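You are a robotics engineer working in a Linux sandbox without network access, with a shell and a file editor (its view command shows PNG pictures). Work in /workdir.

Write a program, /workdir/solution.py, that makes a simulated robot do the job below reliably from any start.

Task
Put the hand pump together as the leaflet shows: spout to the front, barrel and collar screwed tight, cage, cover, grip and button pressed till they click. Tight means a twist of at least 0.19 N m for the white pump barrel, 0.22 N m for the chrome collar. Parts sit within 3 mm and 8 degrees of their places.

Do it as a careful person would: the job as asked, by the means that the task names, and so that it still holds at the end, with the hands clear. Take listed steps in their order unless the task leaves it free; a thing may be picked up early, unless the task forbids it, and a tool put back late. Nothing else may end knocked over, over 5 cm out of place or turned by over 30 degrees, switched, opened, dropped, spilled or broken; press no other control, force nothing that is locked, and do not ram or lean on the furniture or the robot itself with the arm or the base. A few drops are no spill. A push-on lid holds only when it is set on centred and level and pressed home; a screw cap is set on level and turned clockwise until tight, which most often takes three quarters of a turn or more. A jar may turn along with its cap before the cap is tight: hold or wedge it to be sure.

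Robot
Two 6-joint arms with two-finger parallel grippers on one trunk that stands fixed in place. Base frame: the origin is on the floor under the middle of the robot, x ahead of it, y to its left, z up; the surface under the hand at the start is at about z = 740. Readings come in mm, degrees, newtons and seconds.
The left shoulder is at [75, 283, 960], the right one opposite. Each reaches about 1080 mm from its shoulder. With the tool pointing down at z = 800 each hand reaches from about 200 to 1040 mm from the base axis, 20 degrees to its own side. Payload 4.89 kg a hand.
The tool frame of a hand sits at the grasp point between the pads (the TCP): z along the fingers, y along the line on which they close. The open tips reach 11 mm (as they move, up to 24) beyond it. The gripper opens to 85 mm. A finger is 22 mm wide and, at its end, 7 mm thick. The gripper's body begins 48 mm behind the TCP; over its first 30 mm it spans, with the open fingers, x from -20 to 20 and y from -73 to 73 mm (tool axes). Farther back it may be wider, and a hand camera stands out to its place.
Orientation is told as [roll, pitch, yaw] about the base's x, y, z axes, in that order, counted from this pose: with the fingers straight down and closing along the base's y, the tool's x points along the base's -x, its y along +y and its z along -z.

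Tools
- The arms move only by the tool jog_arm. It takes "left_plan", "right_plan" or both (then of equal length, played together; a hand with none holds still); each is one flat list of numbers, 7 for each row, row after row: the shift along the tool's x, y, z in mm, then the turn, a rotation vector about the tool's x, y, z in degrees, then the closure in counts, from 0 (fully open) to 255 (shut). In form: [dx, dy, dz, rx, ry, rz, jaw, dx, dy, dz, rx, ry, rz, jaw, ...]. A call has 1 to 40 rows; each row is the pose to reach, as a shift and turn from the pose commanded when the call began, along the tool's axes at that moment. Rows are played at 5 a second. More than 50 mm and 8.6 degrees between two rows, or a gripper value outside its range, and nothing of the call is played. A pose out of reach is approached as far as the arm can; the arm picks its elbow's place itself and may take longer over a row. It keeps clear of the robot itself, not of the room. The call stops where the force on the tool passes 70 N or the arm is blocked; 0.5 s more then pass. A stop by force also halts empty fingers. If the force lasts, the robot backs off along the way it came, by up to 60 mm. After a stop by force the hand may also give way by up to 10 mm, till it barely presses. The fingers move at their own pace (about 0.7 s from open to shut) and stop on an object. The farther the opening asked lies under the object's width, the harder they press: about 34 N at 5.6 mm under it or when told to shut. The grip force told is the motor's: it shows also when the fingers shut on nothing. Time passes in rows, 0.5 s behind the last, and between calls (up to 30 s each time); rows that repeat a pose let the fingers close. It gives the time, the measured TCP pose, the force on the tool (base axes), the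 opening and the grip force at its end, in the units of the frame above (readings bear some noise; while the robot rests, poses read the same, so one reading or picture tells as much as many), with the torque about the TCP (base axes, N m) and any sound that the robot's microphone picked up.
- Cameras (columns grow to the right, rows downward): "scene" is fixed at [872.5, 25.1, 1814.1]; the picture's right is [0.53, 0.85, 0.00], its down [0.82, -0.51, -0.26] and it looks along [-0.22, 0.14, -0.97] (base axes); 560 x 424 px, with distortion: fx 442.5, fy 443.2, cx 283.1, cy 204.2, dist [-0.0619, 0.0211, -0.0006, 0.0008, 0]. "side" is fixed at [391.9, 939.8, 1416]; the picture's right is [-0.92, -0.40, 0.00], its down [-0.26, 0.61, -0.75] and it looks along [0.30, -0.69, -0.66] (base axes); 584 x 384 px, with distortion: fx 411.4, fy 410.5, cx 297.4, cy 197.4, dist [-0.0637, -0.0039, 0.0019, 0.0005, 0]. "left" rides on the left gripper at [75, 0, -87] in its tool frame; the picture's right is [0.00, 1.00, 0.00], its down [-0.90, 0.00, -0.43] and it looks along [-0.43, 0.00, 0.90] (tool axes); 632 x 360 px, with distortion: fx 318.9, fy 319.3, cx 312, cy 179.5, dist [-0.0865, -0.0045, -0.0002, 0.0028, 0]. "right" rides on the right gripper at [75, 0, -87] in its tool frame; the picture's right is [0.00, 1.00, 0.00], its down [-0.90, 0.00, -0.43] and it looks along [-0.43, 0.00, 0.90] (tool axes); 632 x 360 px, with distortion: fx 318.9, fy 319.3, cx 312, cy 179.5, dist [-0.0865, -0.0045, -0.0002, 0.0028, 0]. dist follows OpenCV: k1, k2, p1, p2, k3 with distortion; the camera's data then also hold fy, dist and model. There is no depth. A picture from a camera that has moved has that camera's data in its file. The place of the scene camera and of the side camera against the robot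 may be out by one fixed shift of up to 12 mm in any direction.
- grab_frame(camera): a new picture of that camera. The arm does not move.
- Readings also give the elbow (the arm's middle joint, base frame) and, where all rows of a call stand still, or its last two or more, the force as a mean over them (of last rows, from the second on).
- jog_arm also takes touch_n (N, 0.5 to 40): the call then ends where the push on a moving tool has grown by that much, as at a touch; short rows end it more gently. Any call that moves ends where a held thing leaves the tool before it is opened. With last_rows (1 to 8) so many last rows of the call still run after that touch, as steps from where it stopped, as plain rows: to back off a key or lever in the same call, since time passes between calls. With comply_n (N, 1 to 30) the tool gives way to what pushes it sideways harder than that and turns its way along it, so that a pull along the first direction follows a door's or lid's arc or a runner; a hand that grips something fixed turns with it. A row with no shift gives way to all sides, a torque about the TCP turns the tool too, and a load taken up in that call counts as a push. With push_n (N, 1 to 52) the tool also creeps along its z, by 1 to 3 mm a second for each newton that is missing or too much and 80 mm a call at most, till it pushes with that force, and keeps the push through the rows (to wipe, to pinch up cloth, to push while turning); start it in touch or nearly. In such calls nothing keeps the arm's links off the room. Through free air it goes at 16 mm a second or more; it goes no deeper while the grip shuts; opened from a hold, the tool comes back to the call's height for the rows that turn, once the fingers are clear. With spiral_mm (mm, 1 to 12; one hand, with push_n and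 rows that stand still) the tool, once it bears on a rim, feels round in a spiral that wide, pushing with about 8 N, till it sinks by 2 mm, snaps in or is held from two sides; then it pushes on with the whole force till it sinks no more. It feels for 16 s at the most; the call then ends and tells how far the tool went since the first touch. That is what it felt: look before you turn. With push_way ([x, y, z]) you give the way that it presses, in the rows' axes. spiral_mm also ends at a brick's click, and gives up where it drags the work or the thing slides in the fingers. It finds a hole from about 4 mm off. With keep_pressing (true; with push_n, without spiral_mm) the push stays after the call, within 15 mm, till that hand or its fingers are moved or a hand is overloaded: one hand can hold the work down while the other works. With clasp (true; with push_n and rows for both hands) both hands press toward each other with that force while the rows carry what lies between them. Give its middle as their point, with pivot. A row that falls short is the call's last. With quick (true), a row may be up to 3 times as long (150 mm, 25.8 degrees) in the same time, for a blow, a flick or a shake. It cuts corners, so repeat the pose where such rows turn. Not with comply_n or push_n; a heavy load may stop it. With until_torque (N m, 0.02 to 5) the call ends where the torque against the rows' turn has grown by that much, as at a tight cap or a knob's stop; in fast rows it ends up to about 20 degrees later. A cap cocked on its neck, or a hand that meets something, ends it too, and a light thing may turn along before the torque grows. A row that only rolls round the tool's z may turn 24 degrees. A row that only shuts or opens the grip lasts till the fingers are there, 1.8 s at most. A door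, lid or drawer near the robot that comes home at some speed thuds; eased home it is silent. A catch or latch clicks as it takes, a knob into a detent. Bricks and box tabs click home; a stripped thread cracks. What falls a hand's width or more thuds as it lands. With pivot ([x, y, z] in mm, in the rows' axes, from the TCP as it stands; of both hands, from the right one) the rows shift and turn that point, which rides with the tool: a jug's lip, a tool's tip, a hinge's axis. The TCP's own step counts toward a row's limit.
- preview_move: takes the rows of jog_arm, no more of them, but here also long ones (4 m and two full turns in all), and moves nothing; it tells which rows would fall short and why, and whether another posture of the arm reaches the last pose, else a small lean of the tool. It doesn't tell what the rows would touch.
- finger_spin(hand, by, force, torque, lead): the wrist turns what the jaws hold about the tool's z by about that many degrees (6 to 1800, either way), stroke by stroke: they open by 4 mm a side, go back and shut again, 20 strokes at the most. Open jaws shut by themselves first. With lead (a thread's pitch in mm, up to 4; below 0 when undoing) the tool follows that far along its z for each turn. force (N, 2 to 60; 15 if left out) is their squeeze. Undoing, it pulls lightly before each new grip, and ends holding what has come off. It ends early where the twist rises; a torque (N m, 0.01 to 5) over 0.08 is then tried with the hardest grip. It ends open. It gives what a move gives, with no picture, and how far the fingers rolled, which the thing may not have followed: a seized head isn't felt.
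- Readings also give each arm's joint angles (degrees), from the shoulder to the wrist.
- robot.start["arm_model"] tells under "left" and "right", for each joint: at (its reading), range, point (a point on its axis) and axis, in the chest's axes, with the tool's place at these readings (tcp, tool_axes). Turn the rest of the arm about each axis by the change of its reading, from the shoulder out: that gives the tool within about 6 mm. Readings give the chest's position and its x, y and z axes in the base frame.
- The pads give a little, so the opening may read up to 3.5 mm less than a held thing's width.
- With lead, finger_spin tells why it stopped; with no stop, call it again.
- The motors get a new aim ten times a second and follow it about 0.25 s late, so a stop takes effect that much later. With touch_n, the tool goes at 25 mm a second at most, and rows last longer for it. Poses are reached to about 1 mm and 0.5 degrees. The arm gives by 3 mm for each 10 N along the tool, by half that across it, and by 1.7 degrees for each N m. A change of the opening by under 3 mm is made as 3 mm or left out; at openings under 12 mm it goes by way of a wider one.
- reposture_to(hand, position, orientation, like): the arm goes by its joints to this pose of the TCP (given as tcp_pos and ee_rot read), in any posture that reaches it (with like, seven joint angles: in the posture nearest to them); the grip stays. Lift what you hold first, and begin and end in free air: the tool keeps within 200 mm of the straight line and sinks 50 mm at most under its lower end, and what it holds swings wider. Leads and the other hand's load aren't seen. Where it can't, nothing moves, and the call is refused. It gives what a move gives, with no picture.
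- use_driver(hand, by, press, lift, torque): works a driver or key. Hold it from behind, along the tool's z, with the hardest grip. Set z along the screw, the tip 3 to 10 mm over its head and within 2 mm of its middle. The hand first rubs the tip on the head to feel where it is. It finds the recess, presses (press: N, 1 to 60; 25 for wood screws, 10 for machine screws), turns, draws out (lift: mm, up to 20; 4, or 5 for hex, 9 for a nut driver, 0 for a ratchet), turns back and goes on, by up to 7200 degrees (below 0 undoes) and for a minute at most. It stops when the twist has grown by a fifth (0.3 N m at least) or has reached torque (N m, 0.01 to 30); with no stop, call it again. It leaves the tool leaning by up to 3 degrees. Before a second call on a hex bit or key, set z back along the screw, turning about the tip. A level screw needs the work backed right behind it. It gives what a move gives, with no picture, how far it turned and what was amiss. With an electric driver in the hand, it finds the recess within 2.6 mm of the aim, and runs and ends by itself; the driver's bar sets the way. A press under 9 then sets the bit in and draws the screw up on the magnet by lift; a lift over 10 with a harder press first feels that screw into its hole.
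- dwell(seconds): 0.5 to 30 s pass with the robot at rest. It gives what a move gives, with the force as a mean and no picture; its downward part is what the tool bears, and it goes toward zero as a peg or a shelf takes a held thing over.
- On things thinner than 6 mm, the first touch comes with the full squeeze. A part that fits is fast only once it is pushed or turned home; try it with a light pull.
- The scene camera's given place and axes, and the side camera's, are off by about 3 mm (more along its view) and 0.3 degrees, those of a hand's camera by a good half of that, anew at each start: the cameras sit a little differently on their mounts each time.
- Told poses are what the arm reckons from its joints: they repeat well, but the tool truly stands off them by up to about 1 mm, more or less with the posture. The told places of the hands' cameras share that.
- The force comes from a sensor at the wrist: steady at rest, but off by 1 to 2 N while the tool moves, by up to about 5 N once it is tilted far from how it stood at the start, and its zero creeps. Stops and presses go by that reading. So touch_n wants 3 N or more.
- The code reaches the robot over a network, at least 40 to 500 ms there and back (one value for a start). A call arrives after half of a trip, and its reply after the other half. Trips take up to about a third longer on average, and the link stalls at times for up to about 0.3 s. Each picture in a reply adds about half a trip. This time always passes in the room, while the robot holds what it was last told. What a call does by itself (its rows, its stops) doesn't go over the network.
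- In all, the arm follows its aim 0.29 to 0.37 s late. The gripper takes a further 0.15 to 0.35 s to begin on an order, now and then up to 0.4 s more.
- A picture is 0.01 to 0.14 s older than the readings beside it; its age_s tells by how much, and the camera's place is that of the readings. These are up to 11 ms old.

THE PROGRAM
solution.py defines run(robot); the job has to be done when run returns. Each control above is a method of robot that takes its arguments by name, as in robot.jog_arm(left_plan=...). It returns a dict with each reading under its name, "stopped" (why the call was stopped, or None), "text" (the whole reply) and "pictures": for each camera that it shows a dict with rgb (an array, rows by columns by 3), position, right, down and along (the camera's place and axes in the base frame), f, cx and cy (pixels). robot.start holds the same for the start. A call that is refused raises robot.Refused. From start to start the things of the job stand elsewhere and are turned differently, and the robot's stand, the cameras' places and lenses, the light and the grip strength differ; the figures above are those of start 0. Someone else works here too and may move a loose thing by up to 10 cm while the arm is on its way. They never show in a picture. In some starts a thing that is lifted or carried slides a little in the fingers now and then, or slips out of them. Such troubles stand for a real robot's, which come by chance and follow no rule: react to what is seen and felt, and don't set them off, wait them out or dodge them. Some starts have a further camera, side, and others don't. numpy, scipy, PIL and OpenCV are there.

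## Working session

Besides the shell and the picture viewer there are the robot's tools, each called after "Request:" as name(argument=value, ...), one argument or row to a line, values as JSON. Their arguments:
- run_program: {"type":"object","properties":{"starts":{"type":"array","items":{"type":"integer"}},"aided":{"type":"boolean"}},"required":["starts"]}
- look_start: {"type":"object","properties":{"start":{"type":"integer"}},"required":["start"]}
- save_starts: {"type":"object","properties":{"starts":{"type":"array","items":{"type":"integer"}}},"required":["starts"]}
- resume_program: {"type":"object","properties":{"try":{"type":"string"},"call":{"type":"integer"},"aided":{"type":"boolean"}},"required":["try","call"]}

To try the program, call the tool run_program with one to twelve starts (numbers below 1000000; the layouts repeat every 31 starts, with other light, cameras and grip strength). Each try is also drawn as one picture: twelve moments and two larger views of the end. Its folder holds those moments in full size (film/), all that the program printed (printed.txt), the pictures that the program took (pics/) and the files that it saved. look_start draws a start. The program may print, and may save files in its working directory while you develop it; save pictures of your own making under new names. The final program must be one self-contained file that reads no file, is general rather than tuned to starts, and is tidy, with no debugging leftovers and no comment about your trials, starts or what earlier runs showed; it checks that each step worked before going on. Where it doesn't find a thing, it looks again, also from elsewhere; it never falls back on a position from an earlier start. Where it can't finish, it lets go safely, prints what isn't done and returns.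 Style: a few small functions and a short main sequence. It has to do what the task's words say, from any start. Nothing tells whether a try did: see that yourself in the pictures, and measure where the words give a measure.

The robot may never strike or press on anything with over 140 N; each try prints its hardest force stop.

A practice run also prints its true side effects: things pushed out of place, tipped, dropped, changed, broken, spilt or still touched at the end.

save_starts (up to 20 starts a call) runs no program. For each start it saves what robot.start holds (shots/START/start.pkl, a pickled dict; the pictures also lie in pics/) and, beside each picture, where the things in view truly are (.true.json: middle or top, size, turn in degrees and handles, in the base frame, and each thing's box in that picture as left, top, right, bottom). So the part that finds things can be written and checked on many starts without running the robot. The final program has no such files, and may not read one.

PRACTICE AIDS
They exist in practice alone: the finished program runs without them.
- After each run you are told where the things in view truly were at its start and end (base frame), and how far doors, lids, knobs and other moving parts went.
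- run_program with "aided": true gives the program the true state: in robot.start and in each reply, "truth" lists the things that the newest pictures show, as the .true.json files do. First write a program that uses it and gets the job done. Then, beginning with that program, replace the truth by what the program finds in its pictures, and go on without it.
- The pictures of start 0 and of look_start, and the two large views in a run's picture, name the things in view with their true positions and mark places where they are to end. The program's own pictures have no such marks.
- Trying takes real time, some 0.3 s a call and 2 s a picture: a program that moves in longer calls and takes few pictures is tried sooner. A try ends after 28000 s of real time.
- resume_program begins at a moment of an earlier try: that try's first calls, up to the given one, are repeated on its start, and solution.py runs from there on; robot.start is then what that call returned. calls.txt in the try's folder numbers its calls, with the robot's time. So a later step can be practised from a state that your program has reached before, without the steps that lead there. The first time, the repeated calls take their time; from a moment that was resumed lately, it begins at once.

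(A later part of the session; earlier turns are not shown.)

View /workdir/runs/057_start2044/film.png

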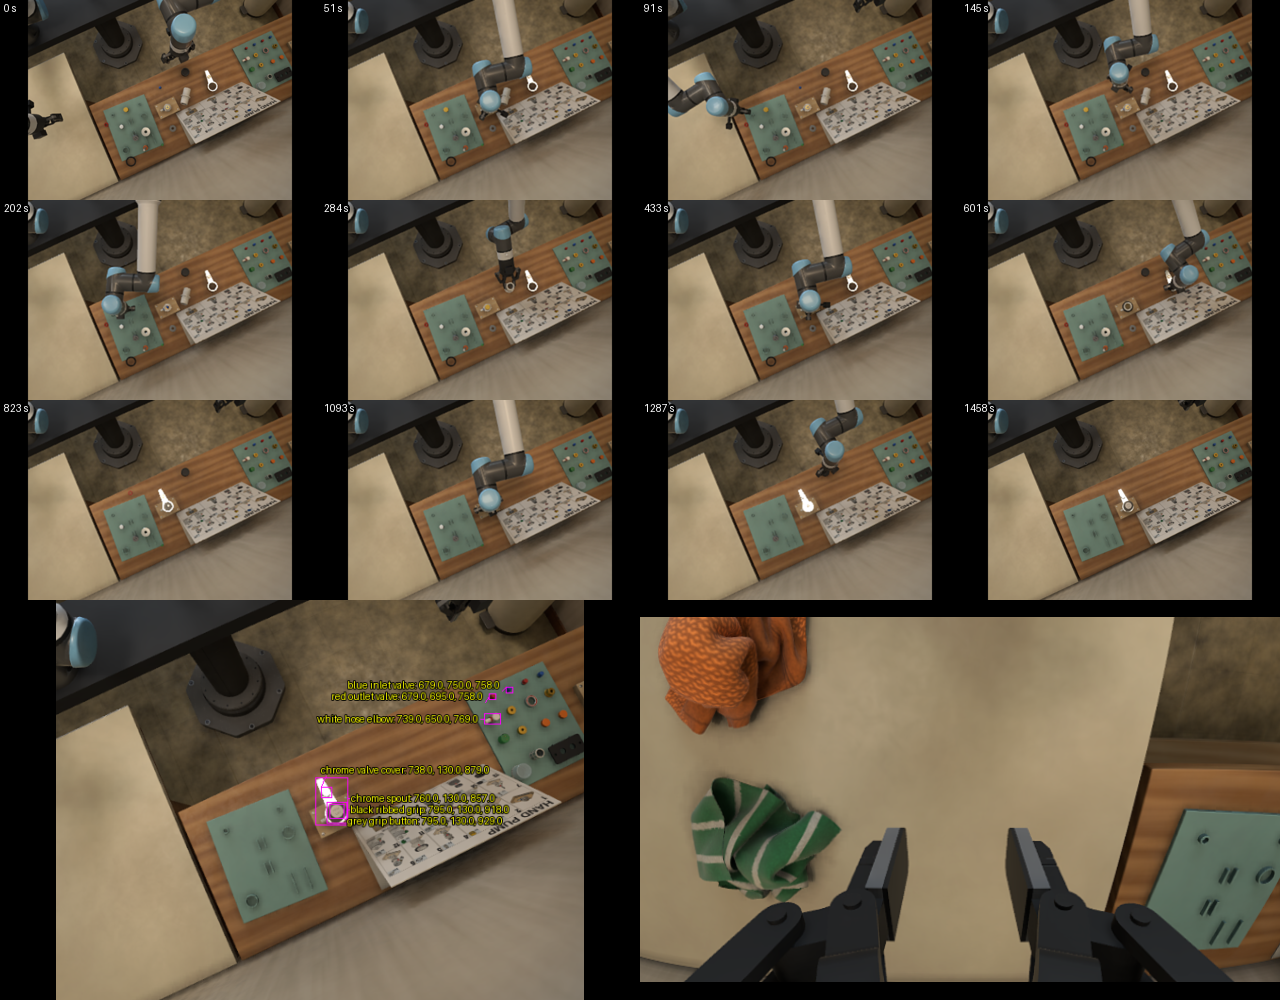

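```bash
cd /workdir; cmp solution.py dev/final_056.py && echo same; awk '{print $4,$5,$6,$7,$8,$9,$10}' runs/057_start2044/calls.txt | sort | uniq -c | sort -rn | head -20; ls runs/057_start2044/pics | wc -l; ls runs/057_start2044/film; cat dev/debug.py
```

```text
same
    474 jog_arm      
    141 grab_frame      
      4 finger_spin      
290
00_0s.png
01_51s.png
02_91s.png
03_145s.png
04_202s.png
05_284s.png
06_433s.png
07_601s.png
08_823s.png
09_1093s.png
10_1287s.png
11_1458s.png
import pickle, time, traceback, base64, zlib
np.set_printoptions(precision=1, suppress=True, linewidth=200)
_NAMES = {'blue valve ball':'ball','black gasket':'gasket','chrome spout':'spout','green outlet valve':'valve','orange plunger':'plunger','grey guide bush':'bush','red rod seal':'seal','yellow ball cage':'cage','white pump barrel':'barrel','chrome valve cover':'cover','chrome collar':'collar','black ribbed grip':'grip','grey grip button':'button'}
_S = dict(n=0, t=0.0, truth={}, views=[], snaps={}, last='')
_log = open('log.txt', 'w')
def _say(*a):
    print(f"[{_S['n']} {_S['t']:.0f}s]", *a, file=_log, flush=True)
class _Spy:
    def __init__(s, robot):
        s.robot, s.start, s.Refused = robot, robot.start, robot.Refused
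        s.note(robot.start)
    def note(s, r):
        _S['t'] = r.get('t', _S['t'])
        for t in r.get('truth') or []:
            _S['truth'][_NAMES.get(t['name'], t['name'])] = t
    def __getattr__(s, name):
        def call(**kw):
            _S['n'] += 1; _S['last'] = name
            try: r = getattr(s.robot, name)(**kw)
            except s.Refused as e:
                _say('REFUSED', name, e, kw); raise
            s.note(r)
            if name == 'grab_frame':
                _S['pic'] = dict(r['pictures'][kw['camera']]); _S['pic']['rgb'] = cv2.imencode('.png', _S['pic']['rgb'])[1]
            else:
                side = kw.get('hand') or ('left' if 'left_plan' in kw else 'right')
                opts = {k: v for k, v in kw.items() if 'plan' not in k and k != 'hand'}
                extra = [l for l in r['text'].split('\n') if any(w in l for w in ('heard', 'reach', 'spiral', 'sank', 'felt', 'rolled'))]
                _say('     .', name[:3], side[0], len(kw.get(side + '_plan', [])) // 7, opts or '', np.array(r[side + '_tcp_pos']), np.array(r[side + '_ee_rot']), 'F', np.array(r[side + '_contact_force']), 'w', r[side + '_grip_width'], r[side + '_grasp_force'], 'tz', r[side + '_ft_torque'][2], (r['stopped'] or '')[:110], *extra)
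            return r
        return call
def _err(part, T):
    t = _S['truth'].get(part.name)
    c = carry(T, part.shape.middle)
    return f"{part.name} at {c} tilt {tilt(T):.1f}" + (f" err {c - t['centre']} true tilt {t['tilt']}" if t else '')
def _state(arms):
    room = arms[0].room
    return dict(board=room.board, base=room.base, leaflet=room.leaflet, table=room.table, tops=room.tops,
                fixtures=[([b.corners if isinstance(b, Hull) else (b.inner, b.outer, b.low, b.high) for b in sh.bodies], U) for sh, U in room.fixtures],
                parts={p.name: U for p, U in room.parts.items()}, fitted=[p.name for p in room.fitted],
                arms=[dict(mount=a.camera.mount, tint=a.camera.tint, aim=a.aim, opening=a.opening, load=a.load and (a.load[0].name, a.load[1])) for a in arms])
def _restore(arms, d):
    room = arms[0].room; P = {p.name: p for p in PARTS}
    room.board = d.get('board')
    room.base, room.leaflet, room.table, room.tops = d['base'], d['leaflet'], d['table'], d['tops']
    room.fixtures = [(Shape(*[Tube(*b) if isinstance(b, tuple) else Hull(b) for b in bs]), U) for bs, U in d['fixtures']]
    room.parts = {P[k]: U for k, U in d['parts'].items()}; room.fitted = [P[k] for k in d['fitted']]; room.catches = sum(p.clicks for p in room.fitted)
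    for a, e in zip(arms, d['arms']):
        a.camera.mount, a.camera.tint, a.aim, a.opening = e['mount'], e['tint'], e['aim'], e['opening']
        a.load = e['load'] and (P[e['load'][0]], e['load'][1])
def _wrap(name, before=None, after=None):
    if name not in globals(): return
    f = globals()[name]
    def g(*a, **k):
        if before: before(*a, **k)
        try: r = f(*a, **k)
        except (Trouble, Lost) as e:
            if not hasattr(e, 'told'):
                e.told = True; _say('!! TROUBLE', e, [x.name for x in traceback.extract_tb(e.__traceback__) if x.name != 'g'])
            raise
        if after: after(r, *a, **k)
        return r
    globals()[name] = g
def _look(self, _f=Arm.look):
    v = _f(self)
    _S['views'].append(dict(n=_S['n'], pic=_S['pic'], side=self.side, tool=self.tool, width=self.width, mount=self.camera.mount, tint=self.camera.tint, truth=dict(_S['truth']),
                            parts={p.name: U for p, U in self.room.parts.items()}, load=self.load and (self.load[0].name, self.load[1]), by=[x.name for x in traceback.extract_stack() if x.name != 'g'][-2]))
    return v
Arm.look = _look
def _snap(arms, part):
    _S['snaps'][_S['n']] = _state(arms); _say('==== INSTALL', part.name, 'last', _S['last']); _dump()
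def _dump():
    pickle.dump(dict(views=_S['views'], snaps=_S['snaps']), open('rec.pkl', 'wb'))
_wrap('install', _snap)
_wrap('survey', None, lambda r, arms, *a: _say('survey found', len(arms[0].room.parts)))
_wrap('get_bearings', None, lambda r, arms, *a: (_say('bearings', *['\n      ' + _err(p, T) for p, T in arms[0].room.parts.items()]), _S['snaps'].update({_S['n']: _state(arms)})))
_wrap('sight_in', None, lambda r, arm, *a: _say('axis', arm.side, r[:3, 3].round(2).tolist(), 'yaw %.2f' % departure(r, np.eye(4))[5], 'mount', departure(arm.camera.mount, CAMERA).round(2).tolist()))
_wrap('locate', None, lambda r, arms, part, *a: _say('located', _err(part, arms[0].room.parts[part])))
_wrap('examine', None, lambda r, part, *a: _say('  examine %.2f' % r[0], _err(part, r[1])))
_wrap('sight_spout', None, lambda r, arms: _say('spout yaw %.1f' % r, 'seat', carry(arms[0].room.parts[SPOUT], [SPOUT_SEAT, 0, 0]), _S['truth'].get('spout', {}).get('yaw')))
_wrap('make_room'); _wrap('fetch'); _wrap('move')
def _review(self, views, _f=Room.review):
    old = dict(self.parts); r = _f(self, views)
    if r: _say("REVIEW tall gone", [p.name for p in r])
    for p, T in self.parts.items():
        if T is not old.get(p): _say('REVIEW moved', _err(p, T))
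    return r
Room.review = _review
_wrap('pick', lambda arm, part, grasp, *a: _say('pick', arm.side, part.name, 'lean %.0f tool tilt %.0f' % (180 - tilt(grasp), 180 - tilt(arm.room.parts[part] @ grasp)), grasp[:3, 3]))
_wrap('check_hold', lambda arm, *a: _S.update(held=arm.load[1]), lambda r, arm, *a: _say('  hold', _err(arm.load[0], arm.tool @ arm.load[1]), 'changed', departure(arm.load[1], _S['held'])))
_wrap('set_down', lambda arm, place: _say('set_down', arm.side, place[:3, 3], 'tilt %.0f' % tilt(place)))
_wrap('seat', lambda arm, part: _say('seat', part.name), lambda r, arm, part: _say('seated', part.name, arm.load and departure(arm.tool @ arm.load[1], arm.room.home(part))[:3]))
_wrap('tighten', lambda arm, part: _say('tighten', part.name))
_wrap('push_home', None, lambda r, arm, part: _say('PUSHED', part.name, '%.1f' % arm.room.standoff(part), 'clicked', arm.clicked))
_wrap('recover', lambda arm: _say('recover', arm.side))
RESUME = None
ONLY = None
_run = run
def run(robot):
    robot = _Spy(robot)
    try:
        if RESUME:
            n, d = pickle.loads(zlib.decompress(base64.b64decode(RESUME))); _S['n'] = n
            globals()['get_bearings'] = lambda arms: _restore(arms, d)
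            if d['fitted']: globals()['make_room'] = lambda arms: None
            globals()['install'] = (lambda f: lambda arms, part: None if part in arms[0].room.fitted else f(arms, part))(install)
        if ONLY:
            def stop(arms, part, f=install):
                if PARTS.index(part) > [p.name for p in PARTS].index(ONLY): raise SystemExit
                f(arms, part)
            globals()['install'] = stop
        _run(robot)
    except SystemExit:
        pass
    except BaseException:
        _say(traceback.format_exc()); raise
    finally:
        _say('END cpu', round(time.process_time())); _dump()
```

```bash
cd /workdir; wc -l src/*; cat src/f_arm.py
```

```text
  217 src/a_shapes.py
   85 src/b_models.py
  207 src/c_vision.py
  323 src/d_find.py
  166 src/e_room.py
  212 src/f_arm.py
  137 src/g_plan.py
  385 src/h_job.py
   37 src/z_main.py
 1769 total


# ---------------------------------------------------------------- the arms

OPEN, UPPER_ARM, FOREARM = 85.0, 425.0, 392.2
HAND = np.array([(0, 0, -88, 44), (0, 0, -135, 45), (0, 0, -185, 48), (75, 0, -87, 32), (45, 0, -112, 32)], float)


@functools.cache
def finger_points(width):
    bodies = fingers(width).bodies
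    return np.vstack([b.corners for b in bodies]
                     + [line for k, b in enumerate(bodies) for line, _ in b.outline(None, 5 if k < 2 else 18, ())])


class Arm:
    """An arm: aim is the pose it was told, tool the pose it reads, and load the part it holds with its pose in the tool."""

    def __init__(self, robot, side, room):
        self.robot, self.side, self.room, self.camera = robot, side, room, Camera()
        self.sign = 1 if side == "left" else -1
        self.pan = np.array([60.0, 420.0 * self.sign, robot.start["chest position"][2]])
        self.rest = pose([520, 540 * self.sign, 1060], DOWN)
        self.opening, self.load, self.clicked, self.other = OPEN, None, False, None
        self.read(robot.start)
        self.aim = self.tool

    def read(self, reply):
        rotation = Rotation.from_euler("xyz", reply[self.side + "_ee_rot"], degrees=True).as_matrix()
        self.tool = pose(reply[self.side + "_tcp_pos"], rotation @ DOWN)
        self.width, self.stopped = reply[self.side + "_grip_width"], reply["stopped"] or ""
        self.squeeze, self.twist = reply[self.side + "_grasp_force"], reply[self.side + "_ft_torque"][2]
        self.holds = self.width > 2 and self.squeeze > 3
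        heard = reply["text"].partition("heard:")[2].partition("\n")[0]
        self.clicked |= "snap" in heard or "click" in heard
        self.room.catches += heard.count("snap") + heard.count("click") - heard.count("pop")

    def order(self, control, **arguments):
        try:
            self.read(control(**arguments))
        except self.robot.Refused as refusal:
            raise Trouble(f"the robot refused: {refusal}") from None

    def wrist(self, position, axis):
        """The direction from which the last joint counts, and the places of the wrist's three joints."""
        last = position - 242 * axis
        x, y = np.moveaxis((last - self.pan)[..., :2], -1, 0)
        heading = np.arctan2(y, x) + self.sign * np.arcsin(np.minimum(134 / np.hypot(x, y), 1))
        side = np.stack([-np.sin(heading), np.cos(heading), 0 * heading], -1)
        zero = unit(np.cross(side, axis))
        return zero, np.stack([last, last + 99.7 * zero, last + 99.7 * zero + 134 * self.sign * side], -2)

    def spin(self, T):
        """The angle of the last joint."""
        zero = self.wrist(T[..., :3, 3], T[..., :3, 2])[0]
        return np.degrees(np.arctan2(-np.sum(zero * T[..., :3, 1], -1), np.sum(zero * T[..., :3, 0], -1)))

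    def reach(self, T):
        """How much reach is left at a pose; below 0 if the arm can't get there."""
        left = UPPER_ARM + FOREARM - 5 - norm(self.wrist(T[..., :3, 3], T[..., :3, 2])[1][..., 2, :] - self.pan)
        return np.where((abs(self.spin(T)) < 169) & (tilt(T) > 123), left, -1)

    def balls(self, T):
        """The middles and radii of balls round the hand's body, the wrist and the forearm."""
        joints = self.wrist(T[..., :3, 3], T[..., :3, 2])[1]
        back, far = unit(self.pan - joints[..., 2:, :]), norm(self.pan - joints[..., 2:, :])[..., None]
        cosine = np.clip((far ** 2 + FOREARM ** 2 - UPPER_ARM ** 2) / (2 * FOREARM * far), -1, 1)
        way = cosine * back + np.sqrt(1 - cosine ** 2) * unit(UP - back * back[..., 2:])
        forearm = joints[..., 2:, :] + np.arange(0, 211, 70)[:, None] * way
        return np.concatenate([carry(T, HAND[:, :3]), joints[..., :2, :], forearm], -2), np.r_[HAND[:, 3], 55, 55, [72] * 4]

    def clearance(self, T, width, without=(), horizon=8):
        """How far the arm and its load stay from the room at a stack of poses."""
        points = finger_points(round(width))
        if self.load:
            part, held = self.load
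            points, without = np.vstack([points, carry(held, part.shape.skin[0][:120])]), [part]
        middles, radii = self.balls(T)
        body = self.room.distance(middles, radii.max() + horizon, without) - radii
        return np.minimum(self.room.distance(carry(T, points), horizon, without).min(-1), body.min(-1))

    def overhead(self, T):
        """Whether the open fingers are higher than the loose parts round them, at a stack of poses."""
        return carry(T, finger_points(OPEN))[..., 2].min(1) > self.room.skyline(T[:, :2, 3]) + 6

    def leg(self, a, b, fineness=1):
        """Poses a row apart from a to b, with the last joint turning the way that its range allows."""
        def between(t):
            position, axis = (np.outer(1 - t, a[:3, k]) + np.outer(t, b[:3, k]) for k in (3, 2))
            axis, spin = unit(axis), np.radians(np.interp(t, (0, 1), (self.spin(a), self.spin(b))))[:, None]
            zero = self.wrist(position, axis)[0]
            x = np.cos(spin) * zero + np.sin(spin) * np.cross(axis, zero)
            return pose(position, np.stack([x, np.cross(axis, x), axis], -1))

        rough = Rotation.from_matrix(between(np.linspace(0, 1, 13))[:, :3, :3])
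        turned = 12 * np.degrees((rough[1:] * rough[:-1].inv()).magnitude().max())
        stride = 46 if not self.load else 9 if self.load[0] is BALL else 18
        rows = int(max(norm(b[:3, 3] - a[:3, 3]) / stride, turned / 7.8)) + 1
        return between(np.linspace(0, 1, rows * fineness + 1)[1:])

    def raised(self, T, height, pull):
        """A pose lifted to a height and drawn in toward the shoulder, as far as asked or as its reach needs."""
        inward = unit((self.pan - T[:3, 3]) * [1, 1, 0])
        options = shifted(T, UP * max(height - T[2, 3], 0) + np.outer(np.arange(pull, 300, 10), inward))
        return options[np.argmax(self.reach(options) > 3)]

    def route(self, goal, width):
        """The shortest way to a pose that keeps off the room: up, across and down."""
        hang = carry(self.load[1], self.load[0].shape.corners)[:, 2].max() if self.load else 0
        heights = TABLE + max(hang, 24) + np.arange(65 if self.load else 115, 330, 25)
        near = norm(goal[:2, 3] - self.aim[:2, 3]) < 45
        best, least = None, np.inf
        for back, height, pull in itertools.product((0, 70), [0] * bool(near) + list(heights), (0, 90)):
            if back and best:
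                break
            out, over = backed(self.aim, back), backed(goal, back)
            keys = [self.aim, out, self.raised(out, height, pull), self.raised(over, height, pull), over, goal]
            legs = [(a, b) for a, b in itertools.pairwise(keys) if not np.allclose(a, b)] or [(goal, goal)]
            path = np.concatenate([self.leg(a, b, 2 if self.load else 3) for a, b in legs])
            if len(path) < least and self.reach(path[3:]).min(initial=0) >= 0:
                gaps = self.clearance(path, width, horizon=16)
                cost = len(path) + np.sum(np.maximum(15 - gaps, 0) ** 2) / 6
                if cost < least and gaps.min() > min(gaps[0], 1.5) - 0.5:
                    best, least = legs, cost
        if best is None:
            raise Trouble(f"there is no free way for the {self.side} arm")
        path = np.concatenate([rows for a, b in best for rows in (self.leg(a, b), b[None])] + [goal[None]])
        return self.lowered(path, width) if self.load else path

    def lowered(self, path, width):
        """A way made to run as low as the room allows, so that the load can't fall far."""
        (part, held), keys = self.load, np.concatenate([self.aim[None], path])
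        spare = carry(keys @ held, part.shape.corners)[..., 2].min(1) - TABLE - 45
        sinks = np.minimum.outer(spare.clip(0), np.arange(0, 200, 10))
        options = shifted(keys[:, None], -sinks[..., None] * UP)
        free = (self.clearance(options, width, horizon=20) > 19) & (self.reach(options) > 0)
        lowest = keys[:, 2, 3] - np.max(sinks * np.cumprod(free, 1), 1)
        lowest[[0, -1]] = keys[[0, -1], 2, 3]
        heights = np.max(lowest - 2 * norm(keys[:, None, :2, 3] - keys[:, :2, 3]), 1)
        keys = shifted(keys, np.outer(np.minimum(heights - keys[:, 2, 3], 0), UP))
        low = np.concatenate([self.leg(a, b) for a, b in itertools.pairwise(keys) if not np.allclose(a, b)] + [path[-2:]])
        gaps = [self.clearance(way, width, horizon=12).min() for way in (low, path)]
        return low if gaps[0] >= gaps[1] - 0.5 else path

    def play(self, path, **options):
        """Runs through poses until they end or the robot stops."""
        while len(path):
            steps = np.linalg.inv(self.aim) @ path[:40]
            turns = Rotation.from_matrix(steps[:, :3, :3]).as_rotvec(degrees=True)
            count = max(1, np.argmin(np.append((norm(turns) < 170) & (norm(np.diff(turns, axis=0, prepend=0)) < 8.5), False)))
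            rows = np.c_[steps[:count, :3, 3], turns[:count], np.full(count, np.clip((85.3 - self.opening) / 0.335, 0, 255))]
            self.order(self.robot.jog_arm, **{self.side + "_plan": rows.ravel().tolist()}, **options)
            self.follow(path[count - 1])
            if self.load and ("left the tool" in self.stopped or not self.holds):
                part, held = self.load
                self.room.parts[part], self.load = self.tool @ held, None
                if self.room.standoff(part) == np.inf:
                    self.room.drop(part)
                raise Trouble(f"the {part.name} slipped out of the fingers")
            path = path[:0] if self.stopped else path[count:]

    def follow(self, goal):
        """Keeps track of the pose that the arm was told, which its readings only scatter round."""
        if "row's line" in self.stopped:
            way = unit(goal[:3, 3] - self.aim[:3, 3])
            goal = pose(self.aim[:3, 3] + way * (way @ (self.tool[:3, 3] - self.aim[:3, 3])), goal[:3, :3])
        off = departure(self.tool, goal)
        adrift = norm(off[:3]) > 2 or norm(off[3:]) > 2 or "now the measured" in self.stopped
        self.aim = self.tool if adrift else nudge(goal, off * (0 if self.stopped else 0.25), goal[:3, 3])

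    def travel(self, goal, opening=None):
        """Goes to a pose through free air, once the other arm is out of the way."""
        if goal is not self.rest and norm(self.other.aim[:3, 3] - self.other.rest[:3, 3]) > 10:
            self.other.travel(self.other.rest)
        path = self.route(goal, self.width if opening is None else opening)
        self.opening = self.opening if opening is None else opening
        self.play(path)
        if self.stopped or norm(self.tool[:3, 3] - goal[:3, 3]) > 5:
            raise Trouble(f"the {self.side} arm did not get where it should: {self.stopped}")

    def slide(self, goal, touch=None, step=9.0):
        """Goes straight to a pose; with a touch force it feels its way, and slowly at the end."""
        way = departure(goal, self.aim)
        length = max(norm(way[:3]), 0.1)
        stride = min(15 if self.load else 30, 7 * length / (norm(way[3:]) + 0.1))
        marks = np.r_[0:8:2.5, 10:length:step] if touch else np.r_[0, 0:length:stride]
        path = np.array([nudge(self.aim, way * (1 - mark / length), self.aim[:3, 3]) for mark in marks[marks < length][::-1]])
        self.play(path, **({"touch_n": touch} if touch else {}))

    def feel(self, goal, least, touch=5, step=3.5):
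        """Feels its way toward a pose; a touch more than the least distance short of it is made sure of."""
        for _ in range(3):
            before = self.tool
            self.slide(goal, touch, step)
            if norm(self.tool[:3, 3] - goal[:3, 3]) < least or norm(self.tool[:3, 3] - before[:3, 3]) < 1.5:
                break

    def grip(self, opening):
        self.opening = opening
        self.play(self.aim[None])

    def take(self, opening):
        """Shuts the fingers and waits for them to come to rest, which takes a while on rubber."""
        for _ in range(7):
            width, squeeze = self.width, self.squeeze
            self.grip(opening)
            if abs(self.width - width) < 0.5 and abs(self.squeeze - squeeze) < 2.5:
                break

    def look(self):
        picture = self.robot.grab_frame(camera=self.side)["pictures"][self.side]
        return self.room.hide(View(picture, self.camera, self.tool, self.width))
```

```bash
cd /workdir; cat src/g_plan.py src/z_main.py
```

```text
# ---------------------------------------------------------------- planning

HOVER, LIFT = 50.0, 35.0


def vantage(arm, point, part, views=(), back=70):
    """A tool pose from which the camera sees a point well, and otherwise than the views so far; None if there is none."""
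    options = grid(range(0, 360, 15), (0, 12, 24, 36, 46), back + np.array([0, 30, 50, 70]))
    R = turn(np.outer(options[:, 1], np.cross(unit((point - arm.pan) * [1, 1, 0]), UP))) @ about("z", options[:, 0]) @ DOWN
    T = pose(point - options[:, 2:] * R[:, :, 2], R)
    eyes = carry(T, CAMERA[None, :3, 3])[:, 0]
    cost = abs(arm.spin(T) - arm.spin(arm.aim)) / 120 + abs(arm.spin(T)) / 300 + options[:, 1] / 30 + options[:, 2] / 50
    cost += np.maximum(angle(eyes - point, UP) - 35, 0) / 10 + 4 * ~arm.overhead(T)
    for view in views:
        cost += np.maximum(43 - angle(eyes - point, view.frame[:3, 3] - point), 0) / 6
    sights = point + np.linspace(0.15, 0.8, 14)[:, None, None] * (eyes - point)
    cost += np.maximum(12 - arm.room.distance(sights, 12, [part]).min(0), 0) / 4
    cost[(arm.reach(T) < 8) | (arm.clearance(T, OPEN, horizon=20) < 18)] = np.inf
    return T[cost.argmin()] if cost.min() < np.inf else None


def grasp_poses(part, lean, height, aside, deep):
    """Tool poses in a part's frame that take its axis at a height, so far beside the pads' middle and behind their tips."""
    R = about("y", lean) @ DOWN
    return pose(np.outer(height, UP) - aside[:, None] * R[:, :, 0] + (deep - tip_reach(part.width))[:, None] * R[:, :, 2], R)


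def wall_grasps():
    """The soft gasket is pinched by its wall with a corner of the pads, since their whole width could wedge in it."""
    lean = np.array([-20.0, 20, -30, 30])
    side, none = np.sign(lean), np.zeros(4)
    G = shifted(grasp_poses(GASKET, lean, none + GASKET.tips, -11 * side, none), np.c_[4 * side, none + GASKET_WALL, none])
    return G, 1 - abs(lean) / 200


def fitting_grasps(part):
    """The grasps along its axis with which a part goes onto the pump, and their merits."""
    if part is GASKET:
        return wall_grasps()
    higher, aside = grid((0, 1.2, 2.5, 4, 7), (0, -3.5, 3.5, -7, 7)).T
    higher, aside = (values[part.tips + higher < part.hold[1] - 2] for values in (higher, aside))
    return grasp_poses(part, 0 * aside, part.tips + higher, aside, 0 * aside), 1 - 0.1 * higher - 0.05 * abs(aside)


@functools.cache
def moving_grasps(part):
    """Grasps from all sides that hold a part well enough to move it, and their merits."""
    if part is GASKET:
        return wall_grasps()
    low, high = part.hold
    heights = np.linspace(low, high, 2 + int((high - low) / 14) + 1)[1:-1]
    options = grid(np.arange(-180, 180, 7.5), heights, (-8, -4, 0, 4, 8), (0.5, 1.5, 2.5, 3.5, 4.5, 6, 8, 10, 13, 17))
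    G = grasp_poses(part, *options.T)
    line = carry(np.linalg.inv(G), np.outer(np.linspace(low, high, 25)[1::2], UP))
    inside = np.minimum(11 - abs(line[..., 0]), tip_reach(part.width) - line[..., 2])
    merit = np.minimum(np.clip(inside / 3.5, 0, 1).mean(1) * (high - low) / min(high - low, 14), 1)
    merit -= abs(options[:, 1] - part.shape.middle[2]) / 200 + abs(options[:, 2]) / 150
    G, merit = G[merit > 0.15], merit[merit > 0.15]
    points = finger_points(round(part.width + 4))[::2]
    free = np.concatenate([part.shape.distance(carry(some, points)).min(1) for some in np.array_split(G, 40)]) > 0.5
    return G[free], merit[free]


def ease(arm, part, T, opening):
    """How easily the hand gets to a stack of poses and away again: 0 at best."""
    around = np.stack([T, backed(T, 3), backed(T, 20), backed(T, HOVER), shifted(T, LIFT * UP)])
    reach = arm.reach(around).min(0)
    score = np.full(len(T), -np.inf)
    if np.any(reach > 6):
        T, around, reach, within = T[reach > 6], around[:, reach > 6], reach[reach > 6], reach > 6
        gaps = arm.clearance(around, opening, [part], 4)
        score[within] = np.where(gaps.min(0) < 0.1, -np.inf, -0.2 * np.maximum(3 - gaps[1:].min(0), 0))
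        score[within] -= (180 - tilt(T)) / 120 + abs(arm.spin(T)) / 900 + np.maximum(25 - reach, 0) / 100
    return score


def opening_for(part):
    return part.width + 11


def plan(arm, part, grasps, places, worth):
    """The best way to take a part from where it lies to one of the places.

    Gives the grasp for taking it, the same grasp as it counts at the place (a round part may turn), and the place.
    """
    G, merit = grasps
    tips = grid((-11, 11), (-part.width / 2 - 7, part.width / 2 + 7), [tip_reach(part.width)])
    floor = TABLE + 8 * ((places[0, 2, 3] - foot_drop(part.shape, places[0, :3, :3]) - TABLE + 1) // 8)
    if part is not SPOUT:
        usable = (tilt(places[0] @ G) > 124) & (carry(places[0] @ G, tips)[..., 2].min(1) > floor + 0.2)
        G, merit = G[usable], merit[usable]
    T, rolls = arm.room.parts[part], pose([0, 0, 0], about("z", np.arange(0, 360, 15.0)))
    turned = (rolls[:, None] @ G).reshape(-1, 4, 4)
    there, tools = turned if part is SPOUT else np.tile(G, (len(rolls), 1, 1)), T @ turned
    merit = np.tile(merit, len(rolls))
    for failed in arm.room.failed_grasps:
        merit = merit - 0.3 * (norm((tools - failed)[:, :3, :3].reshape(-1, 9)) < 0.5)
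    rough = merit - (360 - tilt(tools) - tilt(places[0] @ there)) / 120 + np.random.default_rng(0).uniform(0, 0.25, len(merit))
    rough[(arm.reach(tools) < 8) | (tilt(places[0] @ there) < 124)] = -np.inf
    rough[carry(tools, tips)[..., 2].min(1) < TABLE + arm.room.top(T)] = -np.inf
    order = np.argsort(-rough)[:np.sum(rough > -np.inf)]
    best = (-np.inf, None)
    for batch in np.split(order[:2400], range(300, min(len(order), 2400), 300)):
        if len(batch) and best[1] is None:
            score = merit[batch] + ease(arm, part, tools[batch], opening_for(part))
            score[part.shape.distance(carry(turned[batch], finger_points(round(opening_for(part))))).min(1) < 2.5] = -np.inf
            for k in np.argsort(-score)[:24]:
                if score[k] > best[0]:
                    total = score[k] + worth + ease(arm, part, places @ there[batch[k]], opening_for(part))
                    if total.max() > best[0]:
                        best = (total.max(), (turned[batch[k]], there[batch[k]], places[total.argmax()]))
    return best


def resting_places(part, spots, upright, shoulder):
    """Stacks of poses for a part at the spots, upright or lying with its top toward a shoulder, and their worth."""
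    yaws = np.arange(0, 360, 30.0) if upright else np.arange(-100, 101, 25.0)
    toward = np.degrees(np.arctan2(*(shoulder - spots)[:, 1::-1].T))
    worth = -np.add.outer(0.03 * np.arange(len(spots)), abs(yaws) / 300 * (not upright)).ravel()
    for R in [np.eye(3)] if upright else on_side(part):
        turns = about("z", np.add.outer(toward, yaws)) @ R
        for fall in (0,) if upright else (0, 5):
            middle = spots[:, None] + UP * (foot_drop(part.shape, R) + R[2] @ part.shape.middle + fall)
            yield pose(middle - turns @ part.shape.middle, turns).reshape(-1, 4, 4), worth - fall / 20


def plan_move(arms, part):
    """How to bring a part upright into the left arm's reach, or else a step nearer to that: arm, grasps and place."""
    for upright in (True, False):
        for arm in arms:
            if norm(arm.room.parts[part][:2, 3] - arm.pan[:2]) < 1120:
                spots = arm.room.spots(part, {arms[0], arm})
                options = [plan(arm, part, moving_grasps(part), *places)
                           for places in resting_places(part, spots, upright, arms[0].pan) if len(spots)]
                yield from [(score - 2 * (not upright), arm, way) for score, way in options if way]


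def persist(arms, step, *what):
    """Tries a step again after trouble, a few times."""
    for left in range(9, -1, -1):
        try:
            return step(*what)
        except Trouble as trouble:
            print(trouble)
            for arm in arms:
                with contextlib.suppress(Trouble):
                    recover(arm)
            if not left:
                raise


def run(robot):
    room = Room()
    left, right = arms = [Arm(robot, side, room) for side in ("left", "right")]
    left.other, right.other = right, left
    try:
        persist(arms, get_bearings, arms)
        persist(arms, make_room, arms)
        for part in PARTS:
            if part is VALVE:
                persist(arms, sight_spout, arms)
            persist(arms, install, arms, part)
            if part is COLLAR:
                persist(arms, true_spout, arms)
            if part.screws:
                persist(arms, tighten, left, part)
        print("The pump is put together." if room.latched(BUTTON) else "All parts are on, but a catch has come out again.")
    except (Trouble, Lost) as trouble:
        print(f"Stopped: {trouble}. Not done:", ", ".join(part.name for part in PARTS if part not in room.fitted))
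    for arm in arms:
        with contextlib.suppress(Trouble):
            arm.travel(arm.rest)
```

```bash
cd /workdir; cat src/h_job.py
```

```text
# ---------------------------------------------------------------- looking round

SURVEY = {"right": [(690, -100, 1080, 25.5), (690, -260, 1080, 25.5), (760, -260, 1060, 0), (760, -100, 1060, 0)],
          "left": [(690, y, 1080, 25.5) for y in (560, 400, 240, 80)] + [(725, 80, 1127, 0), (725, 240, 1127, 0)]}


def survey(arms, aside=0):
    """Looks over the whole table with both hand cameras and notes what stands where."""
    views = []
    for arm in arms[::-1]:
        own = []
        for x, y, z, pitch in SURVEY[arm.side]:
            R = about("y", pitch) @ DOWN
            arm.travel(arm.raised(pose([x, y + aside, z] - R @ CAMERA[:3, 3], R), 0, 0), OPEN)
            own.append(arm.look())
        arm.camera.balance(own)
        views += own
    arms[0].room.study(views)


def sight_in(arm, shape, T, point):
    """Looks at a point of a thing from all round, which fixes both the thing's pose and the camera's place on the hand."""
    views = []
    for yaw, height in ((0, 75), (-70, 55), (-145, 85), (0, 125), (70, 85), (145, 55)):
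        tools = pose(carry(T, point) + np.outer(height + np.arange(0, 80, 10), UP), about("z", yaw) @ DOWN)
        usable = (arm.reach(tools) > 0) & (arm.clearance(tools, OPEN, horizon=15) > 12) & arm.overhead(tools)
        if usable.any():
            arm.travel(tools[usable.argmax()], OPEN)
            views.append(arm.look())
    if len(views) > 2:
        T, = calibrate([shape], [centre_camera(shape, T, views)], views, (4, 3, 2, 2, 2))
    if len(views) < 3 or edge_support(shape, T, views) < 0.3:
        raise Trouble(f"the {arm.side} camera can't be sighted in")
    return T


def get_bearings(arms):
    """Fixes the cameras' places and the pump's axis, and then finds everything anew with the cameras so sighted in."""
    (left, right), room = arms, arms[0].room
    survey(arms)
    room.base = sight_in(left, BASE, room.base, 45 * UP)
    sight_in(right, BOARD, room.board, BOARD.corners.min(0) + 20 * UP)
    survey(arms)


def look_at(arms, part, back, point=None):
    """Three views of the place where a part was last seen."""
    point = carry(arms[0].room.parts[part], part.shape.middle if point is None else point)
    for arm in sorted(arms, key=lambda arm: norm(point[:2] - arm.pan[:2]) - 150 * arm.sign - 1e3 * arm.sign * (point[2] > 820)):
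        views = []
        while len(views) < 3 and (T := vantage(arm, point, part, views, back)) is not None:
            arm.travel(T, OPEN)
            views.append(arm.look())
        if views:
            return views
    raise Trouble(f"no camera gets near the {part.name}")


def locate(arms, part):
    """Finds a loose part afresh: where it was, then farther round, then on the whole table. Gives the views that show it."""
    room = arms[0].room
    for aside in (0, 0, 60, -50, 30, -25):
        if part not in room.parts:
            survey(arms, aside)
        if part in room.parts:
            views = look_at(arms, part, 70)
            if room.inspect(part, views):
                return views
            views += look_at(arms, part, 170)
            region = room.around(part, 160)
            del room.parts[part]
            room.parts.update(room.search([part], views, region, 4))
    raise Lost(f"the {part.name} is nowhere to be seen")


def scout(arms, part):
    """Locates a part, and then any tall one that has left its place nearby and could be in the hand's way."""
    for other in arms[0].room.review(views := locate(arms, part)):
        locate(arms, other)
        views = locate(arms, part)
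    return views


def sight_spout(arms):
    """Measures how the spout is turned on the barrel, and where its valve seat is."""
    room = arms[0].room
    views = look_at(arms, SPOUT, 70, [SPOUT_SEAT, 0, 36])
    hiding = [(part.shape, room.parts[part]) for part in room.fitted if part is not SPOUT]
    starts = room.home(SPOUT) @ pose([0, 0, 0], about("z", np.arange(-21, 21.1, 3)))
    fits = [fit(SPOUT.shape, T, views, (1, 1, 0.5, 0.01, 0.01, 3), hiding=hiding) for T in starts]
    T = max(fits, key=lambda T: edge_support(SPOUT.shape, T, views, hiding))
    room.parts[SPOUT] = fit(Shape(SPOUT.shape.bodies[1]), T, views, (1, 1, 0.3, 0.01, 0.01, 0.01), (2, 2), hiding=hiding)
    return departure(T, room.home(SPOUT))[5]


# ---------------------------------------------------------------- handling

def pick(arm, part, grasp, there, views):
    """Takes a part and lifts it; views are those that showed where it lies."""
    room, T = arm.room, arm.room.parts[part]
    room.failed_grasps.append(T @ grasp)
    arm.travel(backed(T @ grasp, HOVER), opening_for(part))
    if views:
        views = [arm.look()] + [view for view in views if view.camera is arm.camera]
        T = fit(part.shape, T, views, (2, 2, 0.01, 0.01, 0.01, 2), (4, 3, 2, 2))
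        if edge_support(part.shape, T, views[:1]) < 0.32:
            raise Trouble(f"the {part.name} is no longer where it was")
    goal = T @ grasp
    arm.slide(backed(goal, 25))
    arm.feel(shifted(goal, -2 * part.thin * UP), 1.5 + 2.5 * part.thin, 4, 9)
    if norm(arm.tool[:3, 3] - goal[:3, 3]) > 3.5:
        raise Trouble(f"the fingers met something on their way to the {part.name}")
    if part is SEAL:  # a soft grip needs the finger tips clear of the ground
        arm.slide(shifted(goal, (arm.tool[2, 3] - goal[2, 3] + 2.1) * UP))
    arm.take(max(part.width - 8, 0))
    if not arm.holds or not -2.5 - 9 * (part is SEAL) < arm.width - part.width < 2.5:
        raise Trouble(f"the fingers did not get the {part.name}")
    off = departure(np.linalg.inv(arm.tool) @ T, np.linalg.inv(grasp)) * [part is not GASKET, 0, 1, 0, 1, 1]
    arm.load = part, nudge(np.linalg.inv(there), off, np.linalg.inv(there)[:3, 3])
    if not room.threaded(part):
        arm.slide(shifted(arm.aim, LIFT * UP))
    room.failed_grasps.clear()


def check_hold(arm):
    """Looks whether the part has slid in the fingers, and notes how it lies in them now. The gasket swings in its pinch."""
    (part, held), view = arm.load, arm.look()
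    T = arm.tool @ held
    if part is GASKET:
        axes = T[:3, :3]
        slides, spread = grid(np.arange(-7.5, 8, 2.5), [0], (-2, 0, 2)) @ axes.T, (2, 0.7, 1, 4, 4, 0.1)
    else:
        across = unit(np.cross(arm.tool[:3, 1], UP))
        axes = np.c_[across, arm.tool[:3, 1], np.cross(across, arm.tool[:3, 1])]
        slides, spread = np.outer((0, 3, 6, 9), -UP), (0.3, 0.3, 1.5, 0.5, 3, 1)
    fits = [fit(part.shape, shifted(T, slid), [view], spread, (5, 4, 3, 2), axes) for slid in slides]
    scores = [edge_support(part.shape, U, [view]) - 0.006 * norm(slid) * (part is not GASKET) for slid, U in zip(slides, fits)]
    U = fits[np.argmax(scores)]
    if max(scores) > 0.3 and norm(carry(U, part.shape.corners) - carry(T, part.shape.corners)).max() > 2 * (part is not GASKET):
        arm.load = part, np.linalg.inv(arm.tool) @ U


def tool_for(arm, place):
    return place @ np.linalg.inv(arm.load[1])


def release(arm):
    part, held = arm.load
    arm.room.parts[part], arm.load = arm.tool @ held, None
    arm.grip(opening_for(part) - 3)
    arm.slide(backed(arm.aim, HOVER - 10))


def set_down(arm, place):
    arm.travel(tool_for(arm, shifted(place, LIFT * UP)))
    check_hold(arm)
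    arm.slide(tool_for(arm, shifted(place, 14 * UP)))
    arm.feel(tool_for(arm, shifted(place, -4 * UP)), 6, 4, 9)
    arm.room.laid[arm.load[0]] = place
    release(arm)


def landing(room, part):
    """The pose at which a part is let go. The gasket, held by its wall, is hooked over the barrel's top."""
    if part is not GASKET:
        return room.home(part)
    T = shifted(room.home(part), (room.entry(part) + 1 - room.home(part)[2, 3]) * UP)
    return nudge(T, np.r_[0, 0, 0, 6 * T[:3, 0]], carry(T, [0, GASKET_WALL, 0]))


def fetch(arms, part):
    """Gets a part into the left hand, upright; if it lies amiss or too far off, it is moved first."""
    left, room = arms[0], arms[0].room
    for _ in range(6):
        views = [] if room.standoff(part) < np.inf else scout(arms, part)
        if tilt(room.parts[part]) < 1:
            way = plan(left, part, fitting_grasps(part), landing(room, part)[None], 0)[1]
            if way:
                return pick(left, part, *way[:2], views)
        move(arms, part, views)
    raise Trouble(f"the {part.name} can't be brought upright")


def make_room(arms):
    """Moves the parts aside that the growing pump would hem in."""
    room = arms[0].room
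    for part in PARTS[PARTS.index(GASKET):]:
        if part in room.parts and room.crowded(carry(room.parts[part], part.shape.middle)[:2]):
            move(arms, part, scout(arms, part))


def move(arms, part, views):
    """Puts a part on a free spot: upright in the left arm's reach, or a step nearer to that."""
    best = (-np.inf, None, None)
    for option in plan_move(arms, part):
        best = max(best, option, key=lambda o: o[0])
        if best[0] > 0:
            break
    if best[1] is None:
        raise Trouble(f"there is no way to take the {part.name}")
    _, arm, (grasp, there, place) = best
    pick(arm, part, grasp, there, views)
    set_down(arm, place)


# ---------------------------------------------------------------- fitting

SEATED = 2.4  # mm by which a part that is home may be felt off its height
TIGHT, HOME = 0.28, 0.47  # N m that a screwed part must be felt to bear, and that show it to be at its thread's end
GIVE = 0.6  # mm by which arm and fingers give for each newton of a push


def seat(arm, part):
    """Lowers the held part onto the pump as far as it goes; where it meets a rim, it tries a little aside."""
    room = arm.room
    place = landing(room, part)
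    over = room.entry(part) - place[2, 3] + 5 * (part is GASKET)
    arm.travel(tool_for(arm, shifted(place, (over + 22) * UP)))
    check_hold(arm)
    for radius, way in [(0, 0), *itertools.product((1.4, 2.8), (0, 180, 60, 240, 120, 300))]:
        goal = tool_for(arm, shifted(place, about("z", float(way))[:, 0] * radius))
        arm.slide(shifted(goal, (over + 5) * UP))
        arm.feel(shifted(goal, -4 * UP), 4 + part.proud)
        if (arm.tool @ arm.load[1])[2, 3] < room.home(part)[2, 3] + part.proud:
            return
        arm.slide(shifted(goal, (over + 8) * UP), touch=15)
        if arm.stopped:
            return
    raise Trouble(f"the {part.name} does not go on")


def from_above(T, height, opening, yaw=0.0):
    """The tool pose that has the finger tips at a height on the axis of a pose."""
    return pose(T[:3, 3] + (height + tip_reach(opening)) * UP, about("z", yaw) @ DOWN)


def screw(arm, part, by):
    """Turns a part on its thread by some degrees at most, lets go of it, and tells whether it got tight."""
    arm.room.parts[part], arm.load = arm.room.home(part), None
    arm.order(arm.robot.finger_spin, hand=arm.side, by=by, force=30, torque=0.45, lead=2)
    arm.aim, arm.opening, tight = arm.tool, arm.width, "rose to the torque" in arm.stopped
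    arm.slide(backed(arm.aim, HOVER - 10))
    return tight


def reach_round(arm, part):
    """Lowers the open fingers round a part that sits on its thread."""
    grasp = from_above(arm.room.home(part), part.tips, part.width)
    arm.travel(backed(grasp, HOVER), opening_for(part) + 6)
    arm.feel(grasp, 2, step=9)
    if norm(arm.tool[:3, 3] - grasp[:3, 3]) > 4:
        raise Trouble(f"the fingers do not get round the {part.name}")


def draw_up(arm, part):
    """Turns a part on in small steps until the wrist feels its twist, and tells the most that it felt."""
    zero, most = arm.twist, 0
    arm.grip(part.width - 14)
    for _ in range(40):
        arm.play((arm.aim @ pose([0, 0, 0], about("z", 0.7)))[None])
        most = max(most, arm.twist - zero)
        if most > HOME:
            break
    arm.grip(opening_for(part) + 6)
    arm.slide(backed(arm.aim, HOVER - 10))
    return most


def tighten(arm, part):
    """Screws a part down and measures that it is tight. Drawing up the collar draws up the barrel under it as well."""
    reach_round(arm, part)
    if not screw(arm, part, 720):
        raise Trouble(f"the {part.name} does not screw down")
    reach_round(arm, part)
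    twist = draw_up(arm, part)
    if twist < TIGHT:
        raise Trouble(f"the {part.name} does not get tight")
    print(f"The {part.name} is tight at {twist:.2f} N m.")


def centre_gasket(arm):
    """Shuts the fingers round the barrel's top from two sides, so that a gasket which hangs there drops down."""
    home, height = arm.room.home(BARREL), BARREL.shape.height
    for yaw in (0.0, 90.0):
        arm.travel(from_above(home, height + 20, OPEN, yaw), OPEN)
        arm.feel(from_above(home, height - 6, OPEN, yaw), 2, step=9)
        arm.grip(55)
        arm.grip(OPEN)


def press(arm, part, yaw):
    """Pushes on a part with the finger tips, until it clicks if it should, and tells how high it then stands."""
    home = arm.room.home(part)
    down = from_above(home, part.top, part.straddle, yaw)
    start = max(arm.room.entry(part) - home[2, 3] + 3, 12) if part.straddle else 12
    arm.travel(shifted(down, (start + 12) * UP), part.straddle)
    arm.slide(shifted(down, start * UP))
    arm.feel(shifted(down, -5 * UP), 6.5, 7)
    for force in (22, 36, 50) if part.clicks else () if part.screws or part is GASKET else (15,):
        height = arm.tool[2, 3] - down[2, 3]
        if -SEATED < height < part.proud and (not arm.room.latched(part) if part.clicks else height > 1.5):
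            arm.play(np.array([arm.aim] * 8), push_n=force)
            arm.slide(shifted(arm.aim, (GIVE * force + 5) * UP))
            arm.feel(shifted(down, -5 * UP), 6.5, 7)
    height = arm.tool[2, 3] - down[2, 3]
    if part.straddle:
        if arm.squeeze > 1.5:  # the part stands askew between the fingers
            height = max(height, 2 * SEATED)
        arm.grip(part.straddle + 10)
    arm.slide(shifted(down, (start + 12) * UP))
    return height


def push_home(arm, part):
    """Pushes a part down, a ring that hangs askew from several sides, and notes where it then is."""
    room, home = arm.room, arm.room.home(part)
    room.parts[part] = home
    if part is GASKET:
        centre_gasket(arm)
    for yaw in (0.0, 45.0, -45.0, 90.0) if part.thin else (0.0,):
        height = press(arm, part, yaw)
        if height < SEATED:
            break
    room.parts[part] = shifted(home, height * UP)
    if height < -SEATED:
        room.drop(part)


def install(arms, part):
    """Fits one part and checks that it is home. One that was left on the pump is felt for first."""
    left, room = arms[0], arms[0].room
    if room.standoff(part) < np.inf:
        push_home(left, part)
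    if room.standoff(part) > SEATED:
        fetch(arms, part)
        if not room.threaded(part):
            seat(left, part)
        if part.screws:
            screw(left, part, 980)
        else:
            release(left)
        push_home(left, part)
    if room.standoff(part) > SEATED:
        raise Trouble(f"the {part.name} is not on its seat")
    if part.clicks and not left.clicked:
        raise Trouble(f"the {part.name} has not clicked")
    room.parts[part], left.clicked = room.home(part), False
    room.fitted.append(part)


def true_spout(arms):
    """Turns the spout back to the front if the collar has dragged it along."""
    left, room = arms[0], arms[0].room
    for tolerance in (1, 1.2, 2, 3):
        if abs(sight_spout(arms)) < tolerance:
            return
        grasps = pose([82, 0, 14 + tip_reach(20)], about("z", [0.0, 180]) @ DOWN)
        grasp = grasps[np.argmax(ease(left, SPOUT, room.parts[SPOUT] @ grasps, 34))]
        left.travel(backed(room.parts[SPOUT] @ grasp, HOVER), 34)
        left.feel(room.parts[SPOUT] @ grasp, 2)
        left.grip(18)
        left.slide(room.home(SPOUT) @ grasp)
        left.grip(34)
        left.slide(backed(left.aim, HOVER))
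    raise Trouble("the spout does not point to the front")


def recover(arm):
    """Gets a hand away from where it is, and sets down what it holds."""
    if arm.load:
        part, held = arm.load
        arm.slide(shifted(arm.aim, HOVER * UP))
        spots = arm.room.spots(part, [arm])
        if not len(spots):
            raise Trouble(f"there is no free place for the {part.name}")
        places, worth = next(resting_places(part, spots, True, arm.pan))
        load, arm.load = arm.load, None
        worth = worth + ease(arm, part, places @ np.linalg.inv(held), opening_for(part))
        arm.load = load
        set_down(arm, places[worth.argmax()])
    elif arm.clearance(arm.aim[None], arm.width, horizon=16)[0] < 15 or not arm.overhead(arm.aim[None])[0]:
        arm.grip(min(max(arm.opening, arm.width) + 8, OPEN))
        arm.slide(backed(arm.aim, HOVER - 10))
```

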